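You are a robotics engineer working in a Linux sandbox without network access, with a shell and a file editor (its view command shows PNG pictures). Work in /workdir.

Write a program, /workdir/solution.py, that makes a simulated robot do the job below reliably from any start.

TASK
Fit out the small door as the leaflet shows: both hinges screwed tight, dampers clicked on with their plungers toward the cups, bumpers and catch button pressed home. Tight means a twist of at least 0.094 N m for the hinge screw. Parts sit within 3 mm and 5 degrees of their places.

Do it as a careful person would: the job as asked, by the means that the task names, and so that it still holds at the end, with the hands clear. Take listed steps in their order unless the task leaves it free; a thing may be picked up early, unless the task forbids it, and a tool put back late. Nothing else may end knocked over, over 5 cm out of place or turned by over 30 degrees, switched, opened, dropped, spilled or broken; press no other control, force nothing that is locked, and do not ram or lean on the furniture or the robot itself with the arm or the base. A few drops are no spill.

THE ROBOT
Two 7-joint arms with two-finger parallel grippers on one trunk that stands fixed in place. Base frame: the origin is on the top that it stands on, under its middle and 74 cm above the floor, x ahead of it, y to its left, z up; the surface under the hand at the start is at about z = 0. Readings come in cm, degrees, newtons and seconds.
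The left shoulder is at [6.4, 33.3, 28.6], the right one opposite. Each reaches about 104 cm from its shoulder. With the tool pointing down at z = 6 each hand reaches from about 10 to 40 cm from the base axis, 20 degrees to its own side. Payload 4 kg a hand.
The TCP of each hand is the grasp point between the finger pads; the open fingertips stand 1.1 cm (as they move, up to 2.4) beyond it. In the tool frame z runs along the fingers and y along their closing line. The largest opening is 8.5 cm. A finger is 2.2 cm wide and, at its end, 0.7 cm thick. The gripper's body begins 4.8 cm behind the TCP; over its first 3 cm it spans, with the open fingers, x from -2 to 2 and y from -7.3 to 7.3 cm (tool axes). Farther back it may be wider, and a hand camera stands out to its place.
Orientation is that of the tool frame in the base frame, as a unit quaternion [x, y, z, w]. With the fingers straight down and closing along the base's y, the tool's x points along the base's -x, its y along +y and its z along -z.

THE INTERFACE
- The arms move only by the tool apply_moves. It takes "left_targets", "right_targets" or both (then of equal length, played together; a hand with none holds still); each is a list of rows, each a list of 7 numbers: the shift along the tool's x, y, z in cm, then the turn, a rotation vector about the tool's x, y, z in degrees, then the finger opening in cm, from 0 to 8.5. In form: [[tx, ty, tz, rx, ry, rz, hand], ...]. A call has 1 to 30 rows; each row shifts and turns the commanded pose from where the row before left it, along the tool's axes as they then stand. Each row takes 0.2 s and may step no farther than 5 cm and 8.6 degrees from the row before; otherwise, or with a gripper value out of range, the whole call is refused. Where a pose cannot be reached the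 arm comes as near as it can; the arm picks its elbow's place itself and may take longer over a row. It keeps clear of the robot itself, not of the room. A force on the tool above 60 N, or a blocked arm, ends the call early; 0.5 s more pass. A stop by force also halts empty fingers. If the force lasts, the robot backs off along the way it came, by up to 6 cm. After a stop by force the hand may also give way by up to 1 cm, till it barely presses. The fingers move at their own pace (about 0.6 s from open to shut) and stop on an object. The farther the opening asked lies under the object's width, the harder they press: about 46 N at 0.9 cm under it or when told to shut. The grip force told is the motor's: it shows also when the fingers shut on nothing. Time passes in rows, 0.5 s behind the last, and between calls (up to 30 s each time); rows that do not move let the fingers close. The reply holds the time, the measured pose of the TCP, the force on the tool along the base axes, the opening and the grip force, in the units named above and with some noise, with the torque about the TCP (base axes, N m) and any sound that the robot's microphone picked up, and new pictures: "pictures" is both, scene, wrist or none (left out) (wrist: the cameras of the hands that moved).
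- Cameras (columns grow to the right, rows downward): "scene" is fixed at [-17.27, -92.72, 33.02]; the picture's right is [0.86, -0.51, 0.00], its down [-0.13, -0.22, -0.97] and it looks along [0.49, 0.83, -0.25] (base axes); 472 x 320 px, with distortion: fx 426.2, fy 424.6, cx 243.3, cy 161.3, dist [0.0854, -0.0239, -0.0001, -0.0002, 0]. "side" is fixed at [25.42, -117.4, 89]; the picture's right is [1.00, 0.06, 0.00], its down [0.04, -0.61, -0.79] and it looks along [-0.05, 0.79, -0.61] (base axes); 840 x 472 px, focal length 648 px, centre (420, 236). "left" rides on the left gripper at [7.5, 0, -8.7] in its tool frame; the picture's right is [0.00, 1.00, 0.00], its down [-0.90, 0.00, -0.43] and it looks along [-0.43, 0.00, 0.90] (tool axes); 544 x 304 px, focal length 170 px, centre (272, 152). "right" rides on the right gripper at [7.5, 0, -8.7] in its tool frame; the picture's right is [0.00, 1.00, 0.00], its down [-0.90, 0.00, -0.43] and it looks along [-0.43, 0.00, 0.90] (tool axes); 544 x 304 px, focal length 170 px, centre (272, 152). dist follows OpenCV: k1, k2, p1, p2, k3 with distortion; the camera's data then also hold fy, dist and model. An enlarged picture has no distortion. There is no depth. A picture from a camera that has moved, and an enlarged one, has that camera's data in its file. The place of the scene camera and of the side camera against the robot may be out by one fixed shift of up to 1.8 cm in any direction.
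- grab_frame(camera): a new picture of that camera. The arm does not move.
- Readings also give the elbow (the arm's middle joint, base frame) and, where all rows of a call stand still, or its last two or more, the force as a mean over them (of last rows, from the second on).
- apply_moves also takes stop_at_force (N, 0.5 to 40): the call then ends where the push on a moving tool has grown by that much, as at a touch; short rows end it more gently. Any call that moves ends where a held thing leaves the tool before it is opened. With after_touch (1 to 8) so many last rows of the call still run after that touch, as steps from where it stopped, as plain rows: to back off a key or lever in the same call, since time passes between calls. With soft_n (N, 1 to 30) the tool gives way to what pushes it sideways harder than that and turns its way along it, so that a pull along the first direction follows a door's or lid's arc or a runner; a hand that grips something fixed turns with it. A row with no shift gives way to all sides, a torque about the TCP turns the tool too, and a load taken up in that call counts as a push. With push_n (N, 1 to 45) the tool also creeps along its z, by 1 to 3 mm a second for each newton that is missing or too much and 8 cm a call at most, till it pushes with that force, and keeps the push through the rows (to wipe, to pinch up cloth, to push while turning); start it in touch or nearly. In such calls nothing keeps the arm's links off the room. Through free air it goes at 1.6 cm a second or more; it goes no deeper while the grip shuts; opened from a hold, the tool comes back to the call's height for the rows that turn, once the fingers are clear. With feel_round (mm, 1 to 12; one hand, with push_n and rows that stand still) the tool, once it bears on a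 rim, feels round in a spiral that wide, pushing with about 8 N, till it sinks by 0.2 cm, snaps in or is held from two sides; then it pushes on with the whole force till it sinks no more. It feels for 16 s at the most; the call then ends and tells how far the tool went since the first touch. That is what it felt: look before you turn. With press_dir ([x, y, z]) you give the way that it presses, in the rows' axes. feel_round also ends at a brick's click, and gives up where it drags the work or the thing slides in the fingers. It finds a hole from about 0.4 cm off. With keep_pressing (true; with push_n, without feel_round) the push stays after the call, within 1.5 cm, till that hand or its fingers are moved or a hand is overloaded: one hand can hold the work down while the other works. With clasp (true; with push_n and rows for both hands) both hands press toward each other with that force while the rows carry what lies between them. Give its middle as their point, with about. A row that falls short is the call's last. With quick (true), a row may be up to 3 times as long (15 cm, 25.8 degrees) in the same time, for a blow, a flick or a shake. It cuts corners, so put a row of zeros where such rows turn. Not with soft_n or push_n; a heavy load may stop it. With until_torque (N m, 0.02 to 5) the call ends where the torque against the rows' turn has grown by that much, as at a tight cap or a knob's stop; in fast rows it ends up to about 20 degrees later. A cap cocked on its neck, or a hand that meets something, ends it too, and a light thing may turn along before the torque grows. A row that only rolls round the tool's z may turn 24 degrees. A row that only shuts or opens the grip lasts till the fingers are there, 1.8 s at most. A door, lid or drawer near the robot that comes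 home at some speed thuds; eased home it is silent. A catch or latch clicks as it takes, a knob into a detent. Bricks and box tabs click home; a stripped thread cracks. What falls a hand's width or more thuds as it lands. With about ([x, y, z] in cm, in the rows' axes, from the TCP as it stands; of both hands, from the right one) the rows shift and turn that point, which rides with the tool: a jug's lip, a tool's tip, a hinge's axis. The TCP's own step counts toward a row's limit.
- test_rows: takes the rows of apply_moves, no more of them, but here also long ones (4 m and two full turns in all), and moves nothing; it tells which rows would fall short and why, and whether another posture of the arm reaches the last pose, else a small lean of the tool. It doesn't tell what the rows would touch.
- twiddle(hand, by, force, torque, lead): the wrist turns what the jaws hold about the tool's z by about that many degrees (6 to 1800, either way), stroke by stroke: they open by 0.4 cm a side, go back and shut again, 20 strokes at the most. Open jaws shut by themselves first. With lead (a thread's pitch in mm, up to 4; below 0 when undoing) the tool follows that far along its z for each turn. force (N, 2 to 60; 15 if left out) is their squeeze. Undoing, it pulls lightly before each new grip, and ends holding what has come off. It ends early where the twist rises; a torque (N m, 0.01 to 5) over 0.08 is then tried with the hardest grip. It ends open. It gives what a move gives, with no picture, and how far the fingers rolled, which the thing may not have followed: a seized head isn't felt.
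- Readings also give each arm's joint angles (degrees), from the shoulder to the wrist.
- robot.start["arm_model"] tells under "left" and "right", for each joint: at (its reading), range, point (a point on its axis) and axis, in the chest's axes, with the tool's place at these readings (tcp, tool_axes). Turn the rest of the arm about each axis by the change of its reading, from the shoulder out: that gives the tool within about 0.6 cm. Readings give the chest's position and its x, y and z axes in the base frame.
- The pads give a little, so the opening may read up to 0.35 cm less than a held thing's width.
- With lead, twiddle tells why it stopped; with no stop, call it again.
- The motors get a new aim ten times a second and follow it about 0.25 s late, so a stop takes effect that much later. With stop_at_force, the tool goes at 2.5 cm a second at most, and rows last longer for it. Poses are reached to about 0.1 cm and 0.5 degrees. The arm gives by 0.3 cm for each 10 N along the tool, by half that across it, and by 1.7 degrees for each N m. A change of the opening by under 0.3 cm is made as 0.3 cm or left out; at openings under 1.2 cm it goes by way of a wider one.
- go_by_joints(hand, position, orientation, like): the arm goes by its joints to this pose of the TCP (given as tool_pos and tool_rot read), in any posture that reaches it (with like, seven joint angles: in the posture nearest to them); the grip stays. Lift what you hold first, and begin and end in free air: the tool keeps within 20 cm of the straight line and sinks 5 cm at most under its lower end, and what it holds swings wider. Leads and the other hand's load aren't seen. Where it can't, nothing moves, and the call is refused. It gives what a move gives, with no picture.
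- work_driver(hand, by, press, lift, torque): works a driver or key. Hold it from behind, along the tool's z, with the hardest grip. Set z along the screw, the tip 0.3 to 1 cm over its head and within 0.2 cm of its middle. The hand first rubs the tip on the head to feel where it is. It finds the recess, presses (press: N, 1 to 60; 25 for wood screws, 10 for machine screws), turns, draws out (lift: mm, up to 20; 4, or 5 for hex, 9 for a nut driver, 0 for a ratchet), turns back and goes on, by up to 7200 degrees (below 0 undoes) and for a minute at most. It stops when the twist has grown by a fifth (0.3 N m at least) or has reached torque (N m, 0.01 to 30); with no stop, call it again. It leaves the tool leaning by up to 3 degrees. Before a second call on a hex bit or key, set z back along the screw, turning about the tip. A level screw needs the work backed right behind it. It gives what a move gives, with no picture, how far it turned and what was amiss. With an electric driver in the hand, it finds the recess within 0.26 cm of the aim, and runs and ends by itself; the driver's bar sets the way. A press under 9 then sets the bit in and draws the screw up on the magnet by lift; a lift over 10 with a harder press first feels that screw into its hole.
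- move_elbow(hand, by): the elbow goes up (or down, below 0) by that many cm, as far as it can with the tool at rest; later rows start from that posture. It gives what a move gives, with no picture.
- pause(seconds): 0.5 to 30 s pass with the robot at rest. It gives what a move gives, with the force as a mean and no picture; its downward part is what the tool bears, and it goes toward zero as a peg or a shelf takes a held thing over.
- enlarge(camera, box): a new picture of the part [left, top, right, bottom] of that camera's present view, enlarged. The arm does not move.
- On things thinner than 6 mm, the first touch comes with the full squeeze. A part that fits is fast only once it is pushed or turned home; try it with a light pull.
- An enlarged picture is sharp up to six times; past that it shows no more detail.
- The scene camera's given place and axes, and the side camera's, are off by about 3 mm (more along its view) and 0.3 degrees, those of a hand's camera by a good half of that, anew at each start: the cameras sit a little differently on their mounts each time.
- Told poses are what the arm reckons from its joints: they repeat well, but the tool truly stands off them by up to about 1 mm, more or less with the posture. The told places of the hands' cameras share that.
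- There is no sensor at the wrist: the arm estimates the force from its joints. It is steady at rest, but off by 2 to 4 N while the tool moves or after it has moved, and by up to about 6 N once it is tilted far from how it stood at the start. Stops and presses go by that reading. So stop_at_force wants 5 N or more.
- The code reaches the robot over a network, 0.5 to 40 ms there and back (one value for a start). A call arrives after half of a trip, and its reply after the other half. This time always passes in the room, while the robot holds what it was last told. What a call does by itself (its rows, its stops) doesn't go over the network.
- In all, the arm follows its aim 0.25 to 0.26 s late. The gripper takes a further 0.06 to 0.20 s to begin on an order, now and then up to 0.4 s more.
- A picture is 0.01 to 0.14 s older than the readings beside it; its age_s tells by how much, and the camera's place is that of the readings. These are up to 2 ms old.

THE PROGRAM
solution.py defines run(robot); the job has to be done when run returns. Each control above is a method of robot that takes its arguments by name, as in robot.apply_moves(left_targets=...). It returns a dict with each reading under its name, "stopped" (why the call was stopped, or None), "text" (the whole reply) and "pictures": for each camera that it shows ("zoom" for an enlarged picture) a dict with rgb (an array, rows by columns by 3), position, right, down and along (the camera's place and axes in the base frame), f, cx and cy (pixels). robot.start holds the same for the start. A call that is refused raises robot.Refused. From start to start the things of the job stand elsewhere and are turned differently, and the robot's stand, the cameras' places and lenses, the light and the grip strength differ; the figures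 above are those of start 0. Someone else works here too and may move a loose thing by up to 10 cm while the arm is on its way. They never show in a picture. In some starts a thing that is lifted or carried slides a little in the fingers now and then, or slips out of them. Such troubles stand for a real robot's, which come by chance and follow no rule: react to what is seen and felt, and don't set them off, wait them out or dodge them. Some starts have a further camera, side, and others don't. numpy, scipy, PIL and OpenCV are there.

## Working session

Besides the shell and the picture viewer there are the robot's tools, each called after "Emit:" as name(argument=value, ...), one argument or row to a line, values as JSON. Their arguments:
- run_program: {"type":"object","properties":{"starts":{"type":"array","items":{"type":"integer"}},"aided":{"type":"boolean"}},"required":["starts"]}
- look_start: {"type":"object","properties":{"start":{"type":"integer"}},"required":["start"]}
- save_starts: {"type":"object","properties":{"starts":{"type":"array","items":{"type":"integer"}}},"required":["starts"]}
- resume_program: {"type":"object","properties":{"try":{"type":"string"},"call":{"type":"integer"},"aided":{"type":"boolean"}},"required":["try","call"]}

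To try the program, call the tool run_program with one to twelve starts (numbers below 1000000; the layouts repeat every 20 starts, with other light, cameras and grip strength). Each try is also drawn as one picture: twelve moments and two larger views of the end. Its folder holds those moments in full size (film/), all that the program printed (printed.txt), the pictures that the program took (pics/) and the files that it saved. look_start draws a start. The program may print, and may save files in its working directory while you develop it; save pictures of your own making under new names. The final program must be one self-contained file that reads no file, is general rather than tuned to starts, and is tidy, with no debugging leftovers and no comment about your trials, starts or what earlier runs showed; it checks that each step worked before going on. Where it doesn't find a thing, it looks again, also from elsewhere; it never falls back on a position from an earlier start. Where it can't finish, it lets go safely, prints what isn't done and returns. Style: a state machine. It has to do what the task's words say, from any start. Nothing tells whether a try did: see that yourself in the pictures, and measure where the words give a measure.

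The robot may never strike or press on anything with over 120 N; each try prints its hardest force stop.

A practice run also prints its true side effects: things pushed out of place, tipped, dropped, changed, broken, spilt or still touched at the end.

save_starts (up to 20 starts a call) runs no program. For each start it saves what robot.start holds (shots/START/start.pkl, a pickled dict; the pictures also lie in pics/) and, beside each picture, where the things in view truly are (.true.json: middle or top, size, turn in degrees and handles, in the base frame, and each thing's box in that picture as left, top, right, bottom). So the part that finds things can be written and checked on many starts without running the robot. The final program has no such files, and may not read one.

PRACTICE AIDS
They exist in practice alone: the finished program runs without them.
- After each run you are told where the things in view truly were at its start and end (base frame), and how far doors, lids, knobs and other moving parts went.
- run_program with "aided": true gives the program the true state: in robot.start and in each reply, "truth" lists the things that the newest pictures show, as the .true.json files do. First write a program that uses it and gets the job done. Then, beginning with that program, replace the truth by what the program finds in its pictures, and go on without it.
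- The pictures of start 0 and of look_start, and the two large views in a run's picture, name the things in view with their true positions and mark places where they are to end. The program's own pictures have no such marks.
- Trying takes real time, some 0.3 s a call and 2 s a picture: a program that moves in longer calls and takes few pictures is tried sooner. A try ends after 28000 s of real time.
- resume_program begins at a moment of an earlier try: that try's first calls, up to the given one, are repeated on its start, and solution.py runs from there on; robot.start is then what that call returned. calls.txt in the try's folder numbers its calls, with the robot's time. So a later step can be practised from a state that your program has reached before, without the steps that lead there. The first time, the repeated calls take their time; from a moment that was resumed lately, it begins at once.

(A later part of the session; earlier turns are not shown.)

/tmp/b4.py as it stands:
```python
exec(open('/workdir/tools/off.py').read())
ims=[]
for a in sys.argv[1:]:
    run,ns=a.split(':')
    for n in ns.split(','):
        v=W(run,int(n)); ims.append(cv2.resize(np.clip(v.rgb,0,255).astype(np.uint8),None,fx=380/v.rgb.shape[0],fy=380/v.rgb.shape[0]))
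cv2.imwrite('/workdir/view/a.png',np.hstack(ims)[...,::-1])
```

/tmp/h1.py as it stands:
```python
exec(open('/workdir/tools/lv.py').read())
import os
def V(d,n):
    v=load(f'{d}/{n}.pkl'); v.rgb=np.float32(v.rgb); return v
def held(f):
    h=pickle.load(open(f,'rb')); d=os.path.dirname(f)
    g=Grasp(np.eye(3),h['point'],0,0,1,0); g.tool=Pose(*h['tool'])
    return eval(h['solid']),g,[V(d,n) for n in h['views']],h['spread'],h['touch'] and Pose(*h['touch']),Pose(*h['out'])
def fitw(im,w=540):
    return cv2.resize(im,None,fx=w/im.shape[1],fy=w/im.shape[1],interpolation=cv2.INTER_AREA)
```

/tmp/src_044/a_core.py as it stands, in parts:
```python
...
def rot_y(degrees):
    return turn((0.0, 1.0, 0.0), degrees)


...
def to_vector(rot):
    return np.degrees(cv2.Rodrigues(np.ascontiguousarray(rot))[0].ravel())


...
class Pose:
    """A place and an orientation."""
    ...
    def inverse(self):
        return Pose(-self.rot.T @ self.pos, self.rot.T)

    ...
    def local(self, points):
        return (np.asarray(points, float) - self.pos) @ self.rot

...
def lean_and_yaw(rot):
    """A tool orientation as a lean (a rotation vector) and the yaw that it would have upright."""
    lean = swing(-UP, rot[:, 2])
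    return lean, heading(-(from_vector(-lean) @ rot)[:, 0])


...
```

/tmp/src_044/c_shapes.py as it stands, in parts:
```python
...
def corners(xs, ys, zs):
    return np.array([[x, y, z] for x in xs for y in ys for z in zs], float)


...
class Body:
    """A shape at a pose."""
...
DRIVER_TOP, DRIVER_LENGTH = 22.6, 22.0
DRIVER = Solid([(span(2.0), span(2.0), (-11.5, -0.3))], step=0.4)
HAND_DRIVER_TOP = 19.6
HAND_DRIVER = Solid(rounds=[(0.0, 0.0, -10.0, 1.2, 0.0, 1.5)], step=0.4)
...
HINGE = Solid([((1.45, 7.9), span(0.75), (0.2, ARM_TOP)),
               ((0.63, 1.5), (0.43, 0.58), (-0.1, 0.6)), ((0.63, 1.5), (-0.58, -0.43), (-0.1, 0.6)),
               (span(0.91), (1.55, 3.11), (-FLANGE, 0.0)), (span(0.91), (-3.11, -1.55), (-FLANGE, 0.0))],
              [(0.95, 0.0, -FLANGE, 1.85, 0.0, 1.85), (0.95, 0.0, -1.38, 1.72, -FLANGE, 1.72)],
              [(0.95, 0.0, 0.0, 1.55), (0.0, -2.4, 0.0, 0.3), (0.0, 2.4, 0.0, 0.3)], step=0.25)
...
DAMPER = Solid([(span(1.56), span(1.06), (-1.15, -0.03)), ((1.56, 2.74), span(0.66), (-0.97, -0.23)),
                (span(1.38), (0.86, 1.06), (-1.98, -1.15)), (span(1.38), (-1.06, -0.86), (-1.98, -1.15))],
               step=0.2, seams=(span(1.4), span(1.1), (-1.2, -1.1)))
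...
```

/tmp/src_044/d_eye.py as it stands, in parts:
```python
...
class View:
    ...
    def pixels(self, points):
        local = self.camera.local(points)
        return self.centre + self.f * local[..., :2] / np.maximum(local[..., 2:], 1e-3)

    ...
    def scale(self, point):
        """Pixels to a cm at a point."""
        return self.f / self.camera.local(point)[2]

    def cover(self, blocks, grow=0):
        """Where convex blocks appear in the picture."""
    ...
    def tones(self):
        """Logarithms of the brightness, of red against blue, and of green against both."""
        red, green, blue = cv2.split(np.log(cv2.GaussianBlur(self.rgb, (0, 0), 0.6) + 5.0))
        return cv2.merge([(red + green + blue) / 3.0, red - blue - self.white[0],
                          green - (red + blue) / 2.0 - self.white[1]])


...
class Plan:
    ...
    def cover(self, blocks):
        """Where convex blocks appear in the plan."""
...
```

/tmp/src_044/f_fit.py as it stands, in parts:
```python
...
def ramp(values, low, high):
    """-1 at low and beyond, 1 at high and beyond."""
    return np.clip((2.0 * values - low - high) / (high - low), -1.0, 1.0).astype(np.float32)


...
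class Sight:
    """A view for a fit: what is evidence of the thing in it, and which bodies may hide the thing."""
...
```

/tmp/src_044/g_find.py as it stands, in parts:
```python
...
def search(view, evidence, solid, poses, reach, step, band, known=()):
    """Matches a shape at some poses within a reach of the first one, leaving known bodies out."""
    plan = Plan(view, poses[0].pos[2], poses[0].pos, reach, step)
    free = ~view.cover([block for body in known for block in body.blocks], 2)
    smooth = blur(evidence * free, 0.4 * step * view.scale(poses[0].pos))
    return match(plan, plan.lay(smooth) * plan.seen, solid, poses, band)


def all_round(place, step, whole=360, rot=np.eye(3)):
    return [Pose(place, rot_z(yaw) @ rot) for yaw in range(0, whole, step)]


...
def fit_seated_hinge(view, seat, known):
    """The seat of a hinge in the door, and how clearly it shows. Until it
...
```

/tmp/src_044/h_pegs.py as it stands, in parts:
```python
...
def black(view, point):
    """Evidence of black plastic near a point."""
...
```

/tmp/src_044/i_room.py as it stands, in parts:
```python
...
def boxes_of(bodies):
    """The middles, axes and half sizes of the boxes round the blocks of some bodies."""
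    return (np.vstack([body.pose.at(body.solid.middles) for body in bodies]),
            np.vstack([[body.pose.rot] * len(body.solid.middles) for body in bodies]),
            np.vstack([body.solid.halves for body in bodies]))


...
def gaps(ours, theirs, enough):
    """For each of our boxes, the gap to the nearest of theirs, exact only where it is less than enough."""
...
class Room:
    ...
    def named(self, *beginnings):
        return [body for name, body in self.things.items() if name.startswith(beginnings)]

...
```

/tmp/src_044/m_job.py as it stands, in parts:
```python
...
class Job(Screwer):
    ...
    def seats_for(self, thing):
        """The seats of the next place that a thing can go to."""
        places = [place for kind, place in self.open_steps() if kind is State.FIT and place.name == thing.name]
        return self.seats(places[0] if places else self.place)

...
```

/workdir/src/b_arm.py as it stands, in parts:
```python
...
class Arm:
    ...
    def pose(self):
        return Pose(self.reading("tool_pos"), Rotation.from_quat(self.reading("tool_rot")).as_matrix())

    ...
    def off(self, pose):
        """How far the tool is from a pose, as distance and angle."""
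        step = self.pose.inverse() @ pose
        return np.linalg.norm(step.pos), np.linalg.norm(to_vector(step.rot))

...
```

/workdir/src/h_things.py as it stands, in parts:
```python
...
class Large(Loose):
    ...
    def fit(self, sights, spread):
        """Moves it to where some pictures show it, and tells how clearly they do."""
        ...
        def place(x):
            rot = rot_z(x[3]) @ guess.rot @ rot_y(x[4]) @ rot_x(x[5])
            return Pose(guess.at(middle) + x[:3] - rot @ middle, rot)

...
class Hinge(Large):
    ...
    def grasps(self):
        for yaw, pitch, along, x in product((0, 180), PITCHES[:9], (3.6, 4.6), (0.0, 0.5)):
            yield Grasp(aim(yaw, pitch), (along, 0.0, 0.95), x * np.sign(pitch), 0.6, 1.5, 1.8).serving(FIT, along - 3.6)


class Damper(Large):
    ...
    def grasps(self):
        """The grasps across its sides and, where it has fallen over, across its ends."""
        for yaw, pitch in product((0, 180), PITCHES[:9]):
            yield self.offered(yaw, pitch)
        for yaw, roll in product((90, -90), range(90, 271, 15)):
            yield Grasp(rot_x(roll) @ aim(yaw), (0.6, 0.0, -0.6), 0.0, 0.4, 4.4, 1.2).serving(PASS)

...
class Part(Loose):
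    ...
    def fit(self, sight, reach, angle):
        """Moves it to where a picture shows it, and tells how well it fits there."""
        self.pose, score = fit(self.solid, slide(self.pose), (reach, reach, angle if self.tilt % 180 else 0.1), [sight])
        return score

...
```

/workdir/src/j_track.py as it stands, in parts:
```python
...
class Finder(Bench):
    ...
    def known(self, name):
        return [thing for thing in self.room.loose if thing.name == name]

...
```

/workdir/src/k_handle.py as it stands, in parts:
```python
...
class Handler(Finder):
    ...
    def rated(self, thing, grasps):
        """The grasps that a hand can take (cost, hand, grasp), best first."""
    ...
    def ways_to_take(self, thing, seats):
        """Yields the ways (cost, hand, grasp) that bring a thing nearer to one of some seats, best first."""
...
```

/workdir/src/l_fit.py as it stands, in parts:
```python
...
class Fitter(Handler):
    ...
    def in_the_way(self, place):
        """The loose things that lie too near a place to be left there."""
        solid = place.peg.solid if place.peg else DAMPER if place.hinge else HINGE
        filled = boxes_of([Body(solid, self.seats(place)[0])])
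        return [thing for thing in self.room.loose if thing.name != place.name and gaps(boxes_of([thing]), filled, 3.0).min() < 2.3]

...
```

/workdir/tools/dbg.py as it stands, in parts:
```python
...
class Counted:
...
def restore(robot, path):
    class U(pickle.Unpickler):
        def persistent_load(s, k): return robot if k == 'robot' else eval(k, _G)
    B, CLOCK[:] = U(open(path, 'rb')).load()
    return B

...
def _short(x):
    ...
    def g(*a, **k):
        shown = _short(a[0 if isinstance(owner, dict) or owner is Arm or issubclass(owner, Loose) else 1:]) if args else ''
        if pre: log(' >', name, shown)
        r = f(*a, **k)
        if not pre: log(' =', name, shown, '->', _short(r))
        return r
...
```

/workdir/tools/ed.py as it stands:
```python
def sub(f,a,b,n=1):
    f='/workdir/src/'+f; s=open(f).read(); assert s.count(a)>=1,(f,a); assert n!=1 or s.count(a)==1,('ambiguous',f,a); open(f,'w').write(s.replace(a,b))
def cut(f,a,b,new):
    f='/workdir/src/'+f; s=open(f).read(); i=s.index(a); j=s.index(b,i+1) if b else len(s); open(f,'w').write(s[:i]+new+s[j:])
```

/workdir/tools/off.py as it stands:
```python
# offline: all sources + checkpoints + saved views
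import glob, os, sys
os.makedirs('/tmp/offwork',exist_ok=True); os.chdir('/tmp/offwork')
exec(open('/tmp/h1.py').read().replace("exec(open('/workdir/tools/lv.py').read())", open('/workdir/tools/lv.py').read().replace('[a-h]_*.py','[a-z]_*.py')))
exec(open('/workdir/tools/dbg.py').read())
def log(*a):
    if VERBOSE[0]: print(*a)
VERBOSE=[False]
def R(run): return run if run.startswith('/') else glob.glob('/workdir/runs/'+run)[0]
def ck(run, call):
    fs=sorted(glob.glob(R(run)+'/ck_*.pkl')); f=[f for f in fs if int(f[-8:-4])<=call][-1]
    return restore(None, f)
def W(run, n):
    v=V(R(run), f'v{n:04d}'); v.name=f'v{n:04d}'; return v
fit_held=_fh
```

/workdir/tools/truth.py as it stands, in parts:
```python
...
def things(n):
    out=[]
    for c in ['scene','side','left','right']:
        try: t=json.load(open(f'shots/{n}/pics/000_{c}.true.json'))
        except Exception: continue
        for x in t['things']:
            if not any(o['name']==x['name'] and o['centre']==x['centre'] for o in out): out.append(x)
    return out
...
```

```bash
cd /workdir && W=170 tools/lq 044_start1011 1075 1215 | grep -v "SHORT" | cut -c1-200 | head -30; echo ......; W=170 tools/lq 044_start1011 2335 2410 | grep -v "SHORT" | cut -c1-200 | head -30
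```

```text
1085 = fit_offered (screw80@[31.13 0.38 2.38]y155.3t80.0 [33.05 3.91 11.02]y66.4t65.0 .) -> ([33.07 3.86 11.03]y67.9t63.7 0.30)
fNone 1094 grip right 0.88 [3.4 3.9 3.2]
1099 STATE FIT screw 3
1107 = fit_seated_hinge (v1107 [23.02 -9.12 2.15]y-173.8 ) -> ([23.15 -9.06 2.15]y-165.7 0.36)
fNone 1120 TROUBLE the screw does not stand out of the fingers
1120 STATE FIT screw 3
1127 = fit_seated_hinge (v1127 [23.15 -9.06 2.15]y-165.7 ) -> ([23.14 -9.06 2.15]y-165.5 0.41)
fNone 1140 TROUBLE the screw does not stand out of the fingers
1140 STATE SET_DOWN screw 3
fNone 1156 STATE SEEK screw 3
1167 = identify_small ([34.32 0.57 1.9 ] . (screw)) -> screw80@[34.2 -1. 2.38]y70.2t80.0
1167 STATE PICK screw 3
1169 > pick (left screw80@[34.2 -1. 2.38]y70.2t80.0 Pw0.5c-0.1) lean [ 0. 0. -0.] yaw 70 spare [2.]
1178 = refit (screw80@[34.2 -1. 2.38]y70.2t80.0 v1178 .) -> 0.78
f-0.00 1189 grip left 0.4 [ 1.5 -0.3 -0.2]
1190 STATE PASS_OVER screw 3
1201 = fit_offered (screw80@[34.23 -0.97 2.38]y69.5t80.0 [32.89 3.98 10.9 ]y65.9t65.0 .) -> ([32.95 3.94 10.87]y66.2t64.5 0.29)
fNone 1209 grip right 0.88 [2.5 4.1 3.4]
1213 STATE FIT screw 3
......
2336 = press (left (15.00 25.00 35.00 45.00)) -> None
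2337 STATE PICK bumper 1
2337 > pick (right bumper90@[ 20.84 -37.26 0.6 ]y157.2t90.0 Mw0.9c4.3) lean [40. -0. 0.] yaw -90 spare [0.4]
2346 = refit (bumper90@[ 20.84 -37.26 0.6 ]y157.2t90.0 v2346 .) -> 1.16
f-0.02 2357 grip right 0.0 [2.9 4.8 5.1]
2358 TROUBLE the bumper did not come between the fingers
2358 STATE SEEK bumper 1
2366 = identify_small ([ 20.25 -37.04 0. ] . (bumper)) -> bumper67@[ 20.45 -37.19 0.66]y-160.1t67.0
2366 STATE PICK bumper 1
2366 STATE NUDGE bumper 1
2366 > nudge (bumper67@[ 20.45 -37.19 0.66]y-160.1t67.0 right [ 23.07 -38.04 2.8 ]y103.2t160.0 [-2.41 -0.65 0. ])
2367 grip right 0.0 [1. 2.7 1.1]
fNone 2380 STATE SEEK bumper 1
2391 = identify_small ([ 17.44 -38.05 0. ] . (bumper)) -> bumper67@[ 19.03 -37.33 0.66]y-175.7t67.0
2391 STATE PICK bumper 1
2391 > pick (right bumper67@[ 19.03 -37.33 0.66]y-175.7t67.0 Mw0.9c4.3) lean [30. 8. -0.] yaw 92 spare [0.32]
2396 = refit (bumper67@[ 19.03 -37.33 0.66]y-175.7t67.0 v2396 .) -> 0.80
fNone 2404 grip right 0.0 [2.8 3.8 6.1]
2405 TROUBLE the bumper did not come between the fingers
```

```bash
cd /workdir && W=190 tools/lq 044_start1019 0 140 | cut -c1-200 | head; cat src/j_survey.py
```

```text
0 STATE SURVEY None
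47 TROUBLE the screwdrivers not found
47 STATE SURVEY None
93 TROUBLE the screwdrivers not found
93 STATE SURVEY None


# ----------------------------------------------------------------------------- surveying the table

class Bench:
    """The two hands and the room, and the ways of finding things in it."""

    def __init__(self, robot):
        self.robot = robot
        self.left, self.right = self.hands = Hand(robot, "left"), Hand(robot, "right")
        self.left.other, self.right.other = self.right, self.left
        self.room = self.left.room = self.right.room = Room([hand.kin.shoulder for hand in self.hands])
        self.things = self.room.things

    def use(self, hand):
        """Gets the other hand out of this one's way."""
        hand.other.park()
        return hand

    def nearest_hand(self, point):
        return self.left if point[1] > -5.0 else self.right

    def overviews(self, near, density, hand=None):
        """Yields wide views from above, those nearest to a place first, each with its middle."""
        places = [np.array([x, y, 0.0]) for x in (26.0, 35.0) for y in (-48.0, -28.0, -8.0, 8.0, 28.0, 48.0)]
        for place in sorted(places, key=lambda place: np.linalg.norm(place[:2] - near[:2])):
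            viewer = self.use(hand or self.nearest_hand(place))
            if viewer.travel(Pose(place + (1.0, 0.0, 32.0), aim(180.0))):
                yield viewer.look(place + corners(span(20.0), span(22.0), (0.0,)), 0.0, density), place

    def scan(self, what, near, density, finder):
        """Looks from one place after another until the finder finds something."""
        for view, place in self.overviews(np.array(near), density):
            found = finder(view, place)
            if found is not None:
                return found
        raise Failed(f"{what} not found")

    def place_door(self, door):
        """Takes note of where the door is, and of what is fitted to it."""
        if "door" in self.things:
            change = door @ self.things["door"].pose.inverse()
            for body in self.room.named("door", "fitted"):
                body.pose = change @ body.pose
        else:
            self.things["door"] = Body(DOOR, door)

    def find_door(self):
        def finder(view, place):
            door = match_door(find_holes(view, DOOR_TOP, place, 32.0))
            return door and (door, view)

        middle, found = np.array([34.0, -2.0, 0.0]), None
        if self.use(self.left).travel(Pose(middle + (-2.0, 0.0, 36.0), aim(-90.0, -8.0))):
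            found = finder(self.left.look(middle + corners(span(29.0), span(26.0), (0.0,)), 0.0, 10.0), middle)
        door, view = found or self.scan("the door", middle, 13.0, finder)
        self.place_door(door)
        return view

    def calibrate(self, hand):
        """Finds the mount and the colour cast of a hand's camera from the door."""
        door, views = self.things["door"].pose, []
        outward = heading(door.pos - self.use(hand).kin.shoulder)
        for yaw, pitch in ((60.0, 0.0), (140.0, -25.0), (220.0, 20.0), (300.0, -10.0)):
            stations = [Eye.station(door.pos, distance, aim(outward + yaw, share * pitch), 16.0)
                        for share, distance in ((1.0, 38.0), (0.6, 38.0), (1.0, 42.0), (0.3, 42.0), (0.0, 44.0))]
            if any(hand.kin.reaches([s])[0] and hand.spare([s])[0] > 1.0 and hand.travel(s) for s in stations):
                views.append(hand.look(door.at(DOOR_HOLES), 1.0, 13.0))
        hand.eye.mount, door, miss = calibrate(views, door)
        if miss > 0.06:
            raise Failed(f"the {hand.name} camera's views of the door disagree")
        hand.eye.white = views[0].white + whiteness(views[0], door)
        self.place_door(Pose(np.r_[door.pos[:2], DOOR_TOP], door.rot))

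    def find_drivers(self):
        def finder(view, place):
            driver = find_driver(view, DRIVER, DRIVER_TOP, green, place, 28.0)
            other = find_driver(view, HAND_DRIVER, HAND_DRIVER_TOP, orange, place, 28.0)
            return driver and other and (driver, other, view)

        driver, other, view = self.scan("the screwdrivers", (35.0, -28.0), 8.0, finder)
        block = find_block([view], driver, other)
        self.things["driver"] = Driver(Pose(driver.pos, block.rot))
        self.things["hand driver"] = Body(HAND_DRIVER_ZONE, Pose(other.pos, block.rot))
        self.things["block"] = Body(BLOCK, block)

    def find_board(self, name, solid, near):
        self.things.pop(name, None)
        known = list(self.things.values())
        pose = self.scan(f"the {name}", near, 15.0, lambda view, place: find_board(view, solid, place, 28.0, known))
        self.things[name] = Body(solid, pose)

    def survey(self):
        """Finds the things that stand on the table, and calibrates both cameras."""
        for hand in self.hands:
            hand.line(Pose(np.r_[hand.goal.pos[:2], max(31.0, hand.goal.pos[2])], hand.goal.rot))
        self.things["unknown"] = Body(UNKNOWN, Pose(np.zeros(3)))
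        view = self.find_door()
        self.left.eye.white = view.white + whiteness(view, self.things["door"].pose)
        door = [self.things["door"]]
        leaflet = find_leaflet(view.balanced(self.left.eye.white), (50.0, 0.0), 40.0, door)
        leaflet = leaflet or self.scan("the leaflet", (35.0, 0.0), 8.0, lambda v, place: find_leaflet(v, place, 45.0, door))
        self.things["leaflet"] = Body(LEAFLET_ZONE, leaflet)
        self.find_drivers()
        del self.things["unknown"]
        self.calibrate(self.right)
        self.calibrate(self.left)
        self.find_board("hinge board", HINGE_BOARD, (35.0, 28.0))
        self.find_drivers()
        self.find_board("screw board", SCREW_BOARD, (26.0, -28.0))
```

```bash
cd /workdir && ls runs/044_start1019/v00*.png | tr '\n' ' ' | sed 's#runs/044_start1019/##g'; sed -n '/^def green/,/^def find_block/p' src/g_find.py; grep -n "def orange" -A4 src/*.py; grep -n "def whiteness" -A14 src/*.py; python3 /tmp/b4.py 044_start1019:$(ls runs/044_start1019/v00*.png | sed 's#.*/v0*##; s/.png//' | sed -n '2p;3p' | tr '\n' ',' | sed 's/,$//')
```

```text
v0009.png v0013.png v0016.png v0019.png v0022.png v0025.png v0028.png v0032.png v0035.png v0038.png v0041.png v0044.png v0047.png v0055.png v0059.png v0062.png v0065.png v0068.png v0071.png v0074.png v0078.png v0081.png v0084.png v0087.png v0090.png v0093.png def green(view, scale):
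    return ramp(blur(view.tones[..., 2], 0.05 * scale), 0.15, 0.4)


def orange(view, scale):
    tones = blur(view.tones, 0.05 * scale)
    return np.minimum(ramp(tones[..., 1], 0.8, 1.2), ramp(tones[..., 2], 0.15, 0.0))


def yellow(view, scale):
    tones = blur(view.tones, 0.03 * scale)
    glint = view.rgb[..., :2].min(2) > 238.0
    return np.minimum(ramp(tones[..., 1] + 0.5 * glint, 0.5, 0.9), ramp(tones[..., 2], 0.08, 0.22))


def beech(view, scale):
    """Evidence of the block's wood, which is a shade redder than the table's."""
    _, warm, greenness = cv2.split(blur(view.tones, 0.1 * scale))
    shade, wooden = greenness - 0.15 * warm, np.abs(warm - 0.5) < 0.2
    return ramp(shade - np.median(shade[wooden]), -0.005, -0.025) * wooden


def search(view, evidence, solid, poses, reach, step, band, known=()):
    """Matches a shape at some poses within a reach of the first one, leaving known bodies out."""
    plan = Plan(view, poses[0].pos[2], poses[0].pos, reach, step)
    free = ~view.cover([block for body in known for block in body.blocks], 2)
    smooth = blur(evidence * free, 0.4 * step * view.scale(poses[0].pos))
    return match(plan, plan.lay(smooth) * plan.seen, solid, poses, band)


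def all_round(place, step, whole=360, rot=np.eye(3)):
    return [Pose(place, rot_z(yaw) @ rot) for yaw in range(0, whole, step)]


def find_board(view, solid, centre, reach, known):
    place = np.r_[centre[:2], BOARD_TOP]
    evidence = speckled(view, view.scale(place))
    score, pose = search(view, evidence, solid, all_round(place, 4, 180), reach, 0.3, 1.2, known)[0]
    if score < 0.4 * np.prod(np.ptp(solid.corners[:, :2], axis=0)):
        return None
    return fit(solid, slide(pose), (0.5, 0.5, 3.0), [Sight(view, evidence, known, 0.3)])[0]


def find_leaflet(view, centre, reach, known):
    place = np.r_[centre[:2], 0.0]
    evidence = colourless(view, view.scale(place))
    poses = [Pose(place, rot_z(yaw) @ rot_y(LEAFLET_LEAN)) for yaw in range(-30, 31, 2)]
    score, pose = search(view, evidence, LEAFLET, poses, reach, 0.5, 2.0, known)[0]
    return pose if score > 500.0 else None


def find_driver(view, solid, top, colour, centre, reach):
    """A screwdriver that stands upright, known by its colour."""
    place = np.r_[centre[:2], top]
    evidence = colour(view, view.scale(place))
    score, pose = search(view, evidence, solid, all_round(place, 6, 90), reach, 0.2, 0.6)[0]
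    return pose if score > 0.4 * np.ptp(solid.corners[:, 0]) ** 2 else None


def fit_driver(view, guess):
    """The electric screwdriver's pose from the white cross on its top, and how well its handle fits there."""
    scale = view.scale(guess.pos)
    evidence = green(view, scale)
    _, labels, stats, centres = cv2.connectedComponentsWithStats(np.uint8(evidence < 0.0))
    crosses = [view.on_plane(centre, DRIVER_TOP) for (*_, width, tall, area), centre in zip(stats, centres)
               if 0.25 < area / scale ** 2 < 0.8 and 0.6 < width / scale < 1.5 and 0.6 < tall / scale < 1.5]
    fits = [(cross, *fit(DRIVER, slide(Pose(cross, guess.rot)), (0.15, 0.15, 10.0), [Sight(view, evidence)])) for cross in crosses]
    return max([(guess, 0.0)] + [(Pose(cross, pose.rot), score) for cross, pose, score in fits], key=lambda entry: entry[1])


def find_bit(view, guess):
    """The tip of the screwdriver in the hand, in the tool frame, or None. The bit shows beyond the green handle's end."""
    view = view.of_load()
    plan = Plan(view, guess[2], guess - (1.0, 0.0, 0.0), (3.5, 4.5), 0.02)
    rows, columns = np.nonzero(blur(plan.lay(green(view, view.scale(guess))), 2.0) > 0.3)
    if len(rows) < 500:
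        return None
    end = columns.max()
    middle = np.mean(np.percentile(rows[columns > end - 15], (1, 99)))
    light = blur(plan.lay(view.tones[..., 0]), 1.2)
    sides, front = np.zeros((2, 61, 121), np.float32)
    sides[[13, 47], 4:42], sides[[16, 44], 48:60], front[22:39, [44, 65]] = 1.0, 1.0, 1.0
    fits = sum(cv2.filter2D(np.tanh(np.abs(np.gradient(light, axis=axis)) / 0.015), -1, pattern / pattern.sum())
               for axis, pattern in enumerate((sides, front)))
    row, column = np.indices(fits.shape)
    fits -= ((row - middle) / 25.0) ** 2 + ((column - end - 78.0) / 40.0) ** 2
    _, score, _, best = cv2.minMaxLoc(fits)
    return plan.point(*best) if score > 0.6 else None


def find_block(views, driver, hand_driver):
src/g_find.py:21:def orange(view, scale):
src/g_find.py-22-    tones = blur(view.tones, 0.05 * scale)
src/g_find.py-23-    return np.minimum(ramp(tones[..., 1], 0.8, 1.2), ramp(tones[..., 2], 0.15, 0.0))
src/g_find.py-24-
src/g_find.py-25-
src/e_door.py:93:def whiteness(view, door):
src/e_door.py-94-    """The colour that the door's white face has in a view."""
src/e_door.py-95-    face = view.cover([door.at(corners(span(13.0), (-5.0, 8.0), (0.0,)))]) & view.unhidden
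src/e_door.py-96-    return np.median(view.tones[face], axis=0)[1:]
```

View /workdir/view/a.png

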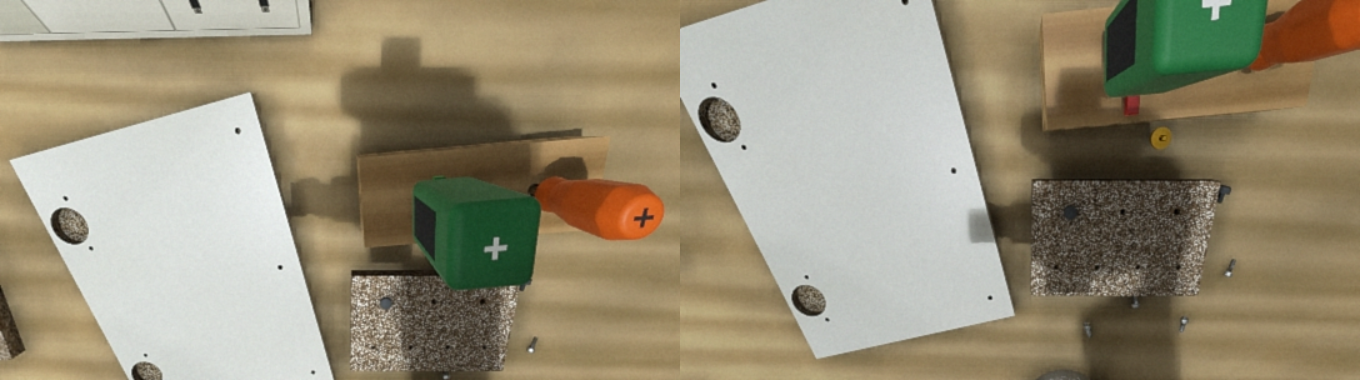

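```bash
cd /workdir && sed -n '/^class View/,/^class Plan\|^class Eye/p' src/d_eye.py | head -60; cat > /tmp/d4.py <<'EOF'
exec(open('/workdir/tools/off.py').read())
for d in sorted(glob.glob('/workdir/runs/04[34]_*')):
    fs=sorted(glob.glob(d+'/v00*.png')); n=int(fs[1][-8:-4]); v=W(d,n); place=np.array([35,-28,0.])
    out=[]
    for solid,top,col in ((DRIVER,DRIVER_TOP,green),(HAND_DRIVER,HAND_DRIVER_TOP,orange)):
        p=np.r_[place[:2],top]; ev=col(v,v.scale(p)); s,pose=search(v,ev,solid,all_round(p,6,90),28,0.2,0.6)[0]
        m=v.cover(Body(solid,pose).blocks)
        out.append(f'{s:.1f}/{0.4*np.ptp(solid.corners[:,0])**2:.1f} {pose.pos[:2]} tones {np.percentile(v.tones[m][:,1],(20,80))} {np.percentile(v.tones[m][:,2],(20,80))}')
    print(d[-9:],n,v.white,*out)
EOF
python3 /tmp/d4.py
```

```text
class View:
    """A picture of a hand's camera."""

    def __init__(self, picture, mount, white, gap, load):
        self.rgb, self.white = np.float32(picture["rgb"]), white
        self.told = Pose(picture["position"], np.column_stack([picture[k] for k in ("right", "down", "along")]))
        self.camera = self.told @ mount
        self.tool = self.told @ CAMERA.inverse()
        self.f = picture["f"]
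        self.centre = np.array([picture["cx"], picture["cy"]]) - 0.5
        self.gap, self.load = gap, load

    def of_load(self):
        """The same view in the tool frame, for a look at what the hand holds."""
        view = copy(self)
        view.__dict__.pop("unhidden", None)
        view.camera, view.tool, view.load = self.tool.inverse() @ self.camera, Pose(np.zeros(3)), None
        return view

    def balanced(self, white):
        """The same view with another colour taken for white."""
        self.white = white
        self.__dict__.pop("tones", None)
        return self

    def pixels(self, points):
        local = self.camera.local(points)
        return self.centre + self.f * local[..., :2] / np.maximum(local[..., 2:], 1e-3)

    def rays(self, pixels):
        flat = (np.asarray(pixels, float) - self.centre) / self.f
        return np.concatenate([flat, np.ones(flat.shape[:-1] + (1,))], -1) @ self.camera.rot.T

    def on_plane(self, pixels, height):
        rays = self.rays(pixels)
        return self.camera.pos + rays * (height - self.camera.pos[2]) / rays[..., 2:]

    def scale(self, point):
        """Pixels to a cm at a point."""
        return self.f / self.camera.local(point)[2]

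    def cover(self, blocks, grow=0):
        """Where convex blocks appear in the picture."""
        mask = np.zeros(self.rgb.shape[:2], np.uint8)
        for block in blocks:
            depth = self.camera.local(block)[:, 2] - 2.0
            front, back = block[depth > 0.0, None], block[depth <= 0.0]
            share = depth[depth > 0.0, None] / np.subtract.outer(depth[depth > 0.0], depth[depth <= 0.0])
            shown = np.concatenate([front, front + share[..., None] * (back - front)], axis=1).reshape(-1, 3)
            if len(shown):
                cv2.fillConvexPoly(mask, cv2.convexHull(np.int32(self.pixels(shown) * 16)), 1, shift=4)
        return cv2.dilate(mask, disc(grow)) > 0 if grow else mask > 0

    @property
    def hand(self):
        """The hand's own fingers and its load."""
        load = [Body(self.load.solid, self.tool @ self.load.pose)] if self.load else []
        return [Body(fingers(round(self.gap, 1)), self.tool)] + load

    @cached_property
start1002 14 [0. 0.] 17.0/6.4 [ 41.6 -26.4] tones [-0.05  0.25] [0.16 0.53] 6.3/3.6 [ 42.8 -34. ] tones [1.18 1.96] [-0.04  0.08]
start1003 14 [0. 0.] 18.3/6.4 [ 42.4 -26.6] tones [-0.21 -0.12] [0.46 0.61] 6.0/3.6 [ 43.8 -34.4] tones [1.15 1.77] [-0.04  0.06]
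start1008 14 [0. 0.] 18.3/6.4 [ 41.6 -20.8] tones [-0.21  0.44] [0.05 0.5 ] 6.9/3.6 [ 42.6 -28.8] tones [0.89 1.67] [-0.13  0.03]
start1013 14 [0. 0.] 24.1/6.4 [ 37.  -22.2] tones [-0.27  0.07] [0.35 0.57] 13.0/3.6 [ 36.2 -30. ] tones [0.99 1.62] [-0.07  0.01]
start1000 13 [0. 0.] 17.8/6.4 [ 41.8 -37. ] tones [-0.36  0.42] [0.07 0.67] 1.7/3.6 [ 40.6 -46. ] tones [0.21 1.83] [0.05 0.38]
start1001 14 [0. 0.] 20.1/6.4 [ 41.  -32.2] tones [-0.12  0.21] [0.31 0.68] 5.3/3.6 [ 43.6 -37.2] tones [0.81 1.84] [0.02 0.11]
start1005 14 [0. 0.] 18.3/6.4 [ 44.4 -24.4] tones [-0.33 -0.06] [0.33 0.57] 7.3/3.6 [ 42.6 -32.2] tones [1.02 1.61] [-0.04  0.05]
start1006 14 [0. 0.] 19.2/6.4 [ 42.4 -27.4] tones [-0.23 -0.03] [0.43 0.65] 4.7/3.6 [ 41.  -35.2] tones [1.14 1.8 ] [-0.02  0.08]
start1007 14 [0. 0.] 18.8/6.4 [ 41.6 -23.2] tones [-0.18  0.4 ] [0.09 0.54] 8.8/3.6 [ 41. -31.] tones [1.13 1.7 ] [-0.04  0.05]
start1011 14 [0. 0.] 24.9/6.4 [ 34.6 -23.8] tones [-0.29  0.1 ] [0.29 0.55] 9.8/3.6 [ 35.2 -31.2] tones [0.54 1.6 ] [-0.02  0.06]
start1015 13 [0. 0.] 23.3/6.4 [ 35.  -18.8] tones [-0.24  0.31] [0.17 0.56] 11.8/3.6 [ 34.6 -26.8] tones [0.91 1.65] [-0.06  0.05]
start1019 13 [0. 0.] 21.5/6.4 [ 38.4 -34.4] tones [-0.33  0.06] [0.12 0.7 ] 1.8/3.6 [ 39.2 -43. ] tones [0.45 1.81] [0.04 0.13]
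```

```bash
cd /workdir && python3 - <<'EOF'
exec(open('/workdir/tools/ed.py').read())
sub('g_find.py', "ramp(tones[..., 2], 0.15, 0.0))", "ramp(tones[..., 2], 0.32, 0.16))")
EOF
cat > /tmp/d4.py <<'EOF'
exec(open('/workdir/tools/off.py').read())
for d in sorted(glob.glob('/workdir/runs/04[34]_*')+glob.glob('/workdir/runs/03[1-8]_*')):
    fs=sorted(glob.glob(d+'/v00*.png'))
    if len(fs)<2: continue
    n=int(fs[1][-8:-4]); v=W(d,n); place=np.array([35,-28,0.])
    out=[]
    for solid,top,col in ((DRIVER,DRIVER_TOP,green),(HAND_DRIVER,HAND_DRIVER_TOP,orange)):
        p=np.r_[place[:2],top]; ev=col(v,v.scale(p)); s,pose=search(v,ev,solid,all_round(p,6,90),28,0.2,0.6)[0]
        out.append(f'{s:.0f}')
    j=restore(None,sorted(glob.glob(d+'/ck_0*.pkl'))[0]); 
    print(d.split('start')[1],j.right.eye.white,*out,f"{np.linalg.norm((pose.pos-j.things['hand driver'].pose.pos)[:2]):.1f}",end=' | ')
EOF
python3 /tmp/d4.py; echo;  W=200 tools/lq 044_start1019 1850 2245 | grep -v "SHORT\|fit_standing\|find_bit\|fit_seated" | cut -c1-200 | head -70
```

```text
13 [ 0.09 -0.  ] 24 14 0.2 | 17 [0.06 0.  ] 18 6 4.0 | 2 [0.11 0.03] 18 8 0.0 | 8 [0.11 0.03] 18 8 0.2 | 16 [ 0.04 -0.01] 18 9 0.0 | 4 [0.05 0.03] 23 16 0.2 | 7 [0.05 0.02] 18 10 0.3 | 9 [0.19 0.01] 18 10 0.3 | 10 [0.15 0.  ] 24 14 0.3 | 14 [0.12 0.04] 21 9 0.3 | 18 [0.08 0.02] 21 6 2.0 | 19 [0.18 0.01] 20 7 2.0 | 3 [0.16 0.  ] 18 8 0.0 | 6 [0.16 0.01] 19 9 0.2 | 60 [0.09 0.03] 18 7 3.6 | 61 [0.12 0.01] 19 7 2.4 | 66 [0.2  0.03] 19 9 0.0 | 74 [0.17 0.03] 21 9 0.4 | 80 [ 0.19 -0.  ] 18 7 3.6 | 86 [0.23 0.01] 19 9 0.0 | 91 [0.   0.04] 25 12 0.2 | 94 [0.12 0.02] 19 9 0.0 | 102 [0.2  0.04] 19 9 0.3 | 103 [0.14 0.01] 18 8 0.2 | 105 [0.07 0.  ] 17 10 0.2 | 107 [0.18 0.01] 18 11 0.2 | 86 [0.23 0.01] 19 9 0.0 | 91 [0.   0.04] 25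 12 0.4 | 1002 [0.24 0.  ] 17 9 0.4 | 1003 [0.11 0.01] 18 8 0.2 | 1008 [ 0.08 -0.01] 18 8 0.2 | 1013 [ 0.04 -0.01] 24 13 0.0 | 1000 [0.01 0.01] 18 6 3.6 | 1001 [0.22 0.01] 20 8 2.6 | 1005 [-0.    0.01] 18 9 0.0 | 1006 [0.1  0.02] 19 9 0.2 | 1007 [0.1  0.02] 19 11 0.2 | 1011 [0.01 0.03] 25 12 0.2 | 1015 [0.05 0.02] 23 14 0.0 | 1019 [0.03 0.03] 22 7 1.5 | 
f-0.27 fNone tugFalse fNone fNone f0.21 tugTrue fNone 1876 STATE TAKE_DRIVER screw 1
1876 > pick (right screwdriver@[ 38.6 -36. 22.6]y-175.4 Fw4.2c0.0) lean [ 0. -0. 0.] yaw -85 spare [2.]
1881 = refit (screwdriver@[ 38.6 -36. 22.6]y-175.4 v1881 .) -> 0.84
fNone 1889 grip right 4.21 [-0.1 1.9 -1.7]
1890 STATE DRIVE screw 1
f0.49 1900 = tap_driver (screw 1 .) -> 0.49
fNone 1917 stopped work_driver the twist has grown
1920 STATE DRIVE screw 2
f-0.03 1933 = tap_driver (screw 2 .) -> -0.03
fNone 1951 stopped work_driver the twist has grown
1954 STATE DRIVE screw 3
f-0.01 1968 = tap_driver (screw 3 .) -> -0.01
fNone 1985 stopped work_driver the twist has grown
1988 STATE DRIVE screw 4
f0.50 1999 = tap_driver (screw 4 .) -> 0.50
fNone 2016 stopped work_driver the twist has grown
2019 STATE RETURN_DRIVER damper 1
fNone 2034 stopped apply_moves stopped in row 3 (right hand): the force on the tool changed by as much as was asked; the commanded pose now lies on the row's line, as far along as the tool got
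f-0.02 2075 STATE PICK damper 1
2075 > pick (left damper@[25.95 12.51 4.63]y0.8t0.8 Fw2.2c0.0) lean [-1. 0. 0.] yaw 1 spare [2.]
2082 = refit (damper@[25.95 12.51 4.63]y0.8t0.8 v2082 .) -> 0.60
fNone 2090 grip left 2.18 [ 2.2 -0.3 -2.6]
2091 STATE FIT damper 1
f0.08 2116 = held (v2116) shift [ 0.12 -0.05 -0. ] turn [-0.41 3. -0.19] score 0.65
f0.66 f0.79 f0.26 2145 STATE PRESS damper 1
2146 grip left 0.0 [ 1.9 -1.3 -4.2]
f0.12 2163 = press (left (15.00 25.00 35.00 45.00)) -> None
2164 TROUBLE damper 1 does not snap home
2164 STATE PICK damper 1
2164 > pick (right damper@[25.92 20.9 4.64]y0.3t0.8 Fw2.2c0.0) lean [-1. 0. 0.] yaw 0 spare [2.]
2173 = refit (damper@[25.92 20.9 4.64]y0.3t0.8 v2173 .) -> 0.72
fNone 2182 grip right 2.18 [ 1.7 1.6 -0.5]
2183 STATE FIT damper 1
2195 stopped apply_moves stopped in row 4 (right hand): the force on the tool changed by as much as was asked; the commanded pose now lies on the row's line, as far along as the tool got
f1.22 2203 = held (v2203) shift [-0.33 -0.02 0.74] turn [ 0.19 -28.26 0.66] score 0.50
2217 = fit_door (v2217 [ 30.78 -12.4 1.9 ]y-166.6 ) -> [ 30.48 -12.18 1.9 ]y-169.2
f0.87 2234 = held (v2234) shift [-0.4 -0.05 0.76] turn [0.16 0.4 0.04] score 0.47
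2234 TROUBLE the right arm finds no way
2234 STATE RETREAT damper 1
2237 stopped go_by_joints stopped (right hand): the held thing left the tool; the commanded pose is now the measured one
2239 TROUBLE the damper slipped out of the fingers
```

```bash
cd /workdir && W=200 tools/lg 044_start1019 2091 2200 | grep -v "SHORT" | cut -c1-200 | head -24; ls runs/044_start1019/v2[01]*.png runs/044_start1019/v22*.png | sed 's#.*/##' | tr '\n' ' '; python3 /tmp/b4.py 044_start1019:$(ls runs/044_start1019/v20[9]*.png runs/044_start1019/v21[0189]*.png | sed 's#.*/v0*##; s/.png//' | tr '\n' ',' | sed 's/,$//')
```

```text
[2091 2264s] lifted gap 2.18
[2091 2264s] STATE FIT damper 1
[2101 2277s] = fit_seated_hinge (v2101 [37.11 -1.91 2.15]y101.3t0.0 ) -> ([37.33 -2.67 2.15]y102.3t0.0 0.39)
[2111 2285s] feel left [35.34 1.94 7.08] -> 0.08 | (-2,1,-1;-2) (1,-1,1;-2) (4,-4,12;-1) (4,-4,27;2) (2,-3,-1;-2)
[2116 2289s] = held (v2116) shift [ 0.12 -0.05 -0. ] turn [-0.41 3. -0.19] score 0.65
[2125 2295s] feel left [36.34 2.14 6.44] -> 0.66 | (-4,-3,2;-4) (-0,-5,-0;-2) (-0,-6,12;-1) (1,-5,26;2) (-0,-1,-1;-2)
[2132 2300s] feel left [36.46 2.17 6.44] -> 0.79 | (-3,-1,-2;-5) (-5,-2,1;-5) (-1,-5,11;-3) (2,-3,24;-0) (2,3,0;-4)
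[2143 2308s] feel left [36.23 2.12 6.44] -> 0.26 | (3,-1,0;-5) (3,-3,5;-5) (1,0,13;-2) (3,0,26;1) (1,2,-0;-5)
[2143 2308s] = sink -> [36.23 2.12 6.44]y102.1t177.2
[2145 2310s] STATE PRESS damper 1
[2146 2312s] grip left 0.0 [ 1.9 -1.3 -4.2]
[2158 2320s] feel left [36.29 2.12 7.39] -> 0.12 | (-4,-5,3;-2) (0,-2,9;-2) (1,-4,13;-0) (2,-5,27;3) (1,-4,7;-2)
[2159 2322s] push 15.0 [36.41 1.98 7.38] [ 0.4 0.7 14.5]
[2160 2324s] push 25.0 [36.41 1.98 7.37] [-2. 3.1 25.3]
[2161 2326s] push 35.0 [36.42 1.97 7.37] [-3.7 4.7 34.2]
[2162 2328s] push 45.0 [36.43 1.97 7.36] [-5.8 6.8 44.9]
[2163 2330s] push 5.0 [36.42 1.97 7.39] [ 2.5 -1.3 3.6]
[2163 2330s] = press (left (15.00 25.00 35.00 45.00)) -> None
[2164 2332s] TROUBLE damper 1 does not snap home
[2164 2332s] STATE PICK damper 1
[2164 2332s] > pick (right damper@[25.92 20.9 4.64]y0.3t0.8 Fw2.2c0.0) lean [-1. 0. 0.] yaw 0 spare [2.]
[2173 2352s] = refit (damper@[25.92 20.9 4.64]y0.3t0.8 v2173 .) -> 0.72
[2180 2359s] feel right [25.81 20.94 6.04] -> None | (-0,-1,4;-2) (-1,-1,5;-1) (-1,0,3;-1) (-0,2,3;-1)
[2182 2361s] grip right 2.18 [ 1.7 1.6 -0.5]
v2002.png v2007.png v2082.png v2101.png v2116.png v2173.png v2192.png v2203.png v2208.png v2212.png v2217.png v2223.png v2234.png ls: cannot access 'runs/044_start1019/v20[9]*.png': No such file or directory
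```

View /workdir/view/a.png

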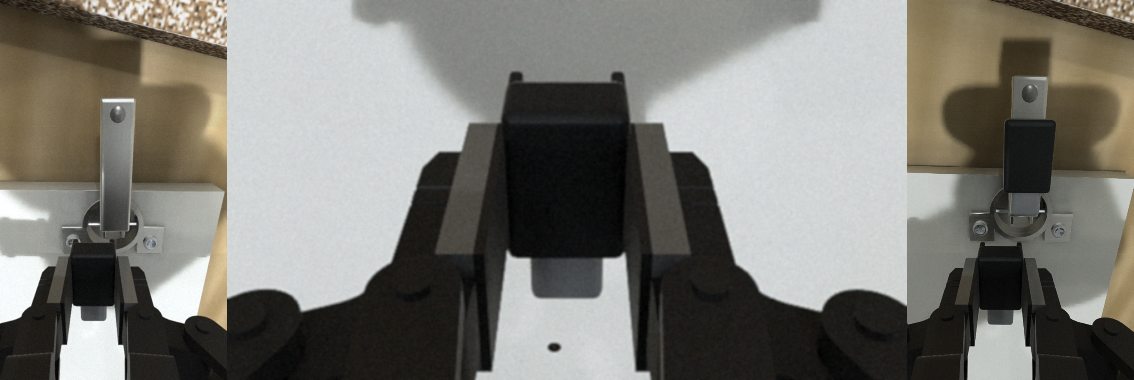

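```bash
cd /workdir && cat > /tmp/d5.py <<'EOF'
exec(open('/workdir/tools/off.py').read())
def draw(v, bodies, box=None, k=3):
    im=cv2.resize(np.clip(v.rgb,0,255).astype(np.uint8),None,fx=k,fy=k,interpolation=cv2.INTER_CUBIC)
    for b,c in bodies:
        for blk in b.blocks:
            cv2.polylines(im,[cv2.convexHull(np.int32((v.pixels(blk)+0.5)*k-0.5))],True,c,1)
    p=np.vstack([v.pixels(blk) for b,_ in bodies for blk in b.blocks])*k; lo=np.maximum(p.min(0)-30,0).astype(int); hi=(p.max(0)+30).astype(int)
    im=im[lo[1]:hi[1],lo[0]:hi[0]]; return cv2.resize(im,None,fx=600/im.shape[0],fy=600/im.shape[0],interpolation=cv2.INTER_AREA)
job=ck('044_start1019',2145); h=job.things['fitted hinge 1']; d=job.things['fitted damper 1']
v=W('044_start1019',2101); v2=W('044_start1019',2192)
p2,s=fit_seated_hinge(v2,h.pose,[d]+job.room.named('fitted screw')); print(_short(h.pose),_short(p2),s)
dp=p2@h.pose.inverse()@d.pose
pose,sc=fit(DAMPER,lambda x: dp@Pose(x[:3],rot_y(x[3])),(0.5,0.1,0.2,3),[Sight(v2,black(v2,dp.pos))],0.01); print(p2.local(pose.pos), to_vector(dp.rot.T@pose.rot), sc)
cv2.imwrite('/workdir/view/a.png',np.hstack([draw(v,[(h,(255,0,0))]),draw(v2,[(Body(HINGE,p2),(255,0,0)),(Body(DAMPER,dp),(0,255,0))])])[...,::-1])
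EOF
python3 /tmp/d5.py; sed -n '/^def fit_seated_hinge/,/^def /p' src/*.py | head -22
```

```text
[37.33 -2.67  2.15]y102.3t0.0 [37.22 -2.58  2.15]y101.6t0.0 0.3987139165401459
[4.64 0.01 2.75] [-0.   -1.99  0.  ] 0.9394171650330665
def fit_seated_hinge(view, seat, known):
    """The seat of a hinge in the door, and how clearly it shows. Until it
    is screwed down, it may turn in its cup and its arm sags a little."""
    def settle(guess, spread):
        def place(x):
            return slide(guess)(x) @ Pose(CUP, rot_y(1.5 + x[3])) @ Pose(-CUP)

        pose, _ = fit(HINGE, place, spread, sights)
        return Pose(np.r_[pose.pos[:2], seat.pos[2]], rot_z(pose.yaw)), clarity(HINGE, pose, sights)

    sights = [Sight(view, None, [*known, Body(DOOR, seat.raised(-FLANGE - 0.03))])]
    found = [settle(seat.nudged(turned=(0.0, 0.0, yaw)), (0.6, 0.6, 3.0, 2.0)) for yaw in range(-6, 7, 3)]
    found += [settle(pose, (0.25, 0.25, 2.0, 2.0)) for pose in [seat] + [pose for pose, _ in found]]
    return max(found, key=lambda entry: entry[1])


def fit_door(view, guess, known):
```

View /workdir/view/a.png

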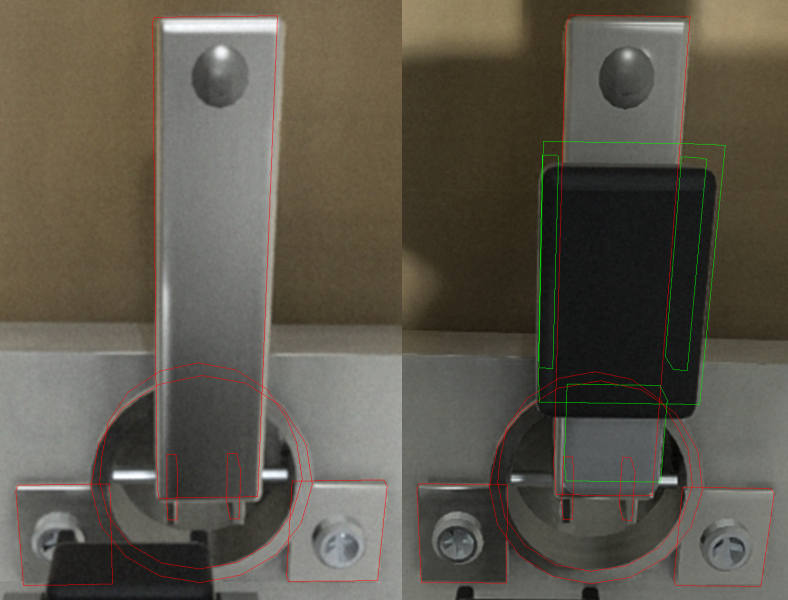

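```bash
cd /workdir && python3 - <<'EOF'
exec(open('/workdir/tools/ed.py').read())
sub('l_fit.py', "        return [thing for thing in self.room.loose if thing.name != place.name and gaps(boxes_of([thing]), filled, 3.0).min() < 2.3]", "        return [thing for thing in self.room.loose if gaps(boxes_of([thing]), filled, 3.0).min() < 2.3]")
EOF
python3 /tmp/b4.py 044_start1011:2346,2366,2391,2396; cat > /tmp/d3.py <<'EOF'
exec(open('/workdir/tools/off.py').read())
job=ck('044_start1011',2391)
for th in job.room.loose:
    print(_short(th), [(k,round(float(g),2)) for k,b in job.things.items() if (g:=gaps(boxes_of([th]),boxes_of([b]),9).min())<5])
th=[t for t in job.known('bumper') if t.tilt][0]
print([(round(c,1),h.name,_short(g),lean_and_yaw((th.pose@g.tool).rot)[0].round()) for c,h,g in islice(job.ways_to_take(th,job.seats_for(th)),8)])
print([(round(c,1),h.name,_short(g)) for c,h,g in job.rated(th,th.grasps())[:4]])
EOF
python3 /tmp/d3.py
```

```text
bumper90@[ 27.08 -18.58   0.6 ]y29.9t90.0 [('door', 1.82), ('block', 2.45), ('screw board', 0.22)]
catch button180@[ 29.83 -23.44   0.35]y-179.9t0.0 [('block', 0.11), ('screw board', 2.34)]
bumper67@[ 19.03 -37.33   0.66]y-175.7t67.0 [('screw board', 0.67)]
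[(np.float64(25.0), 'left', 'Mw1.1c5.6', array([  8., -10.,   0.])), (np.float64(29.4), 'left', 'Mw1.0c6.8', array([ 12., -12.,   0.]))]
[]
```

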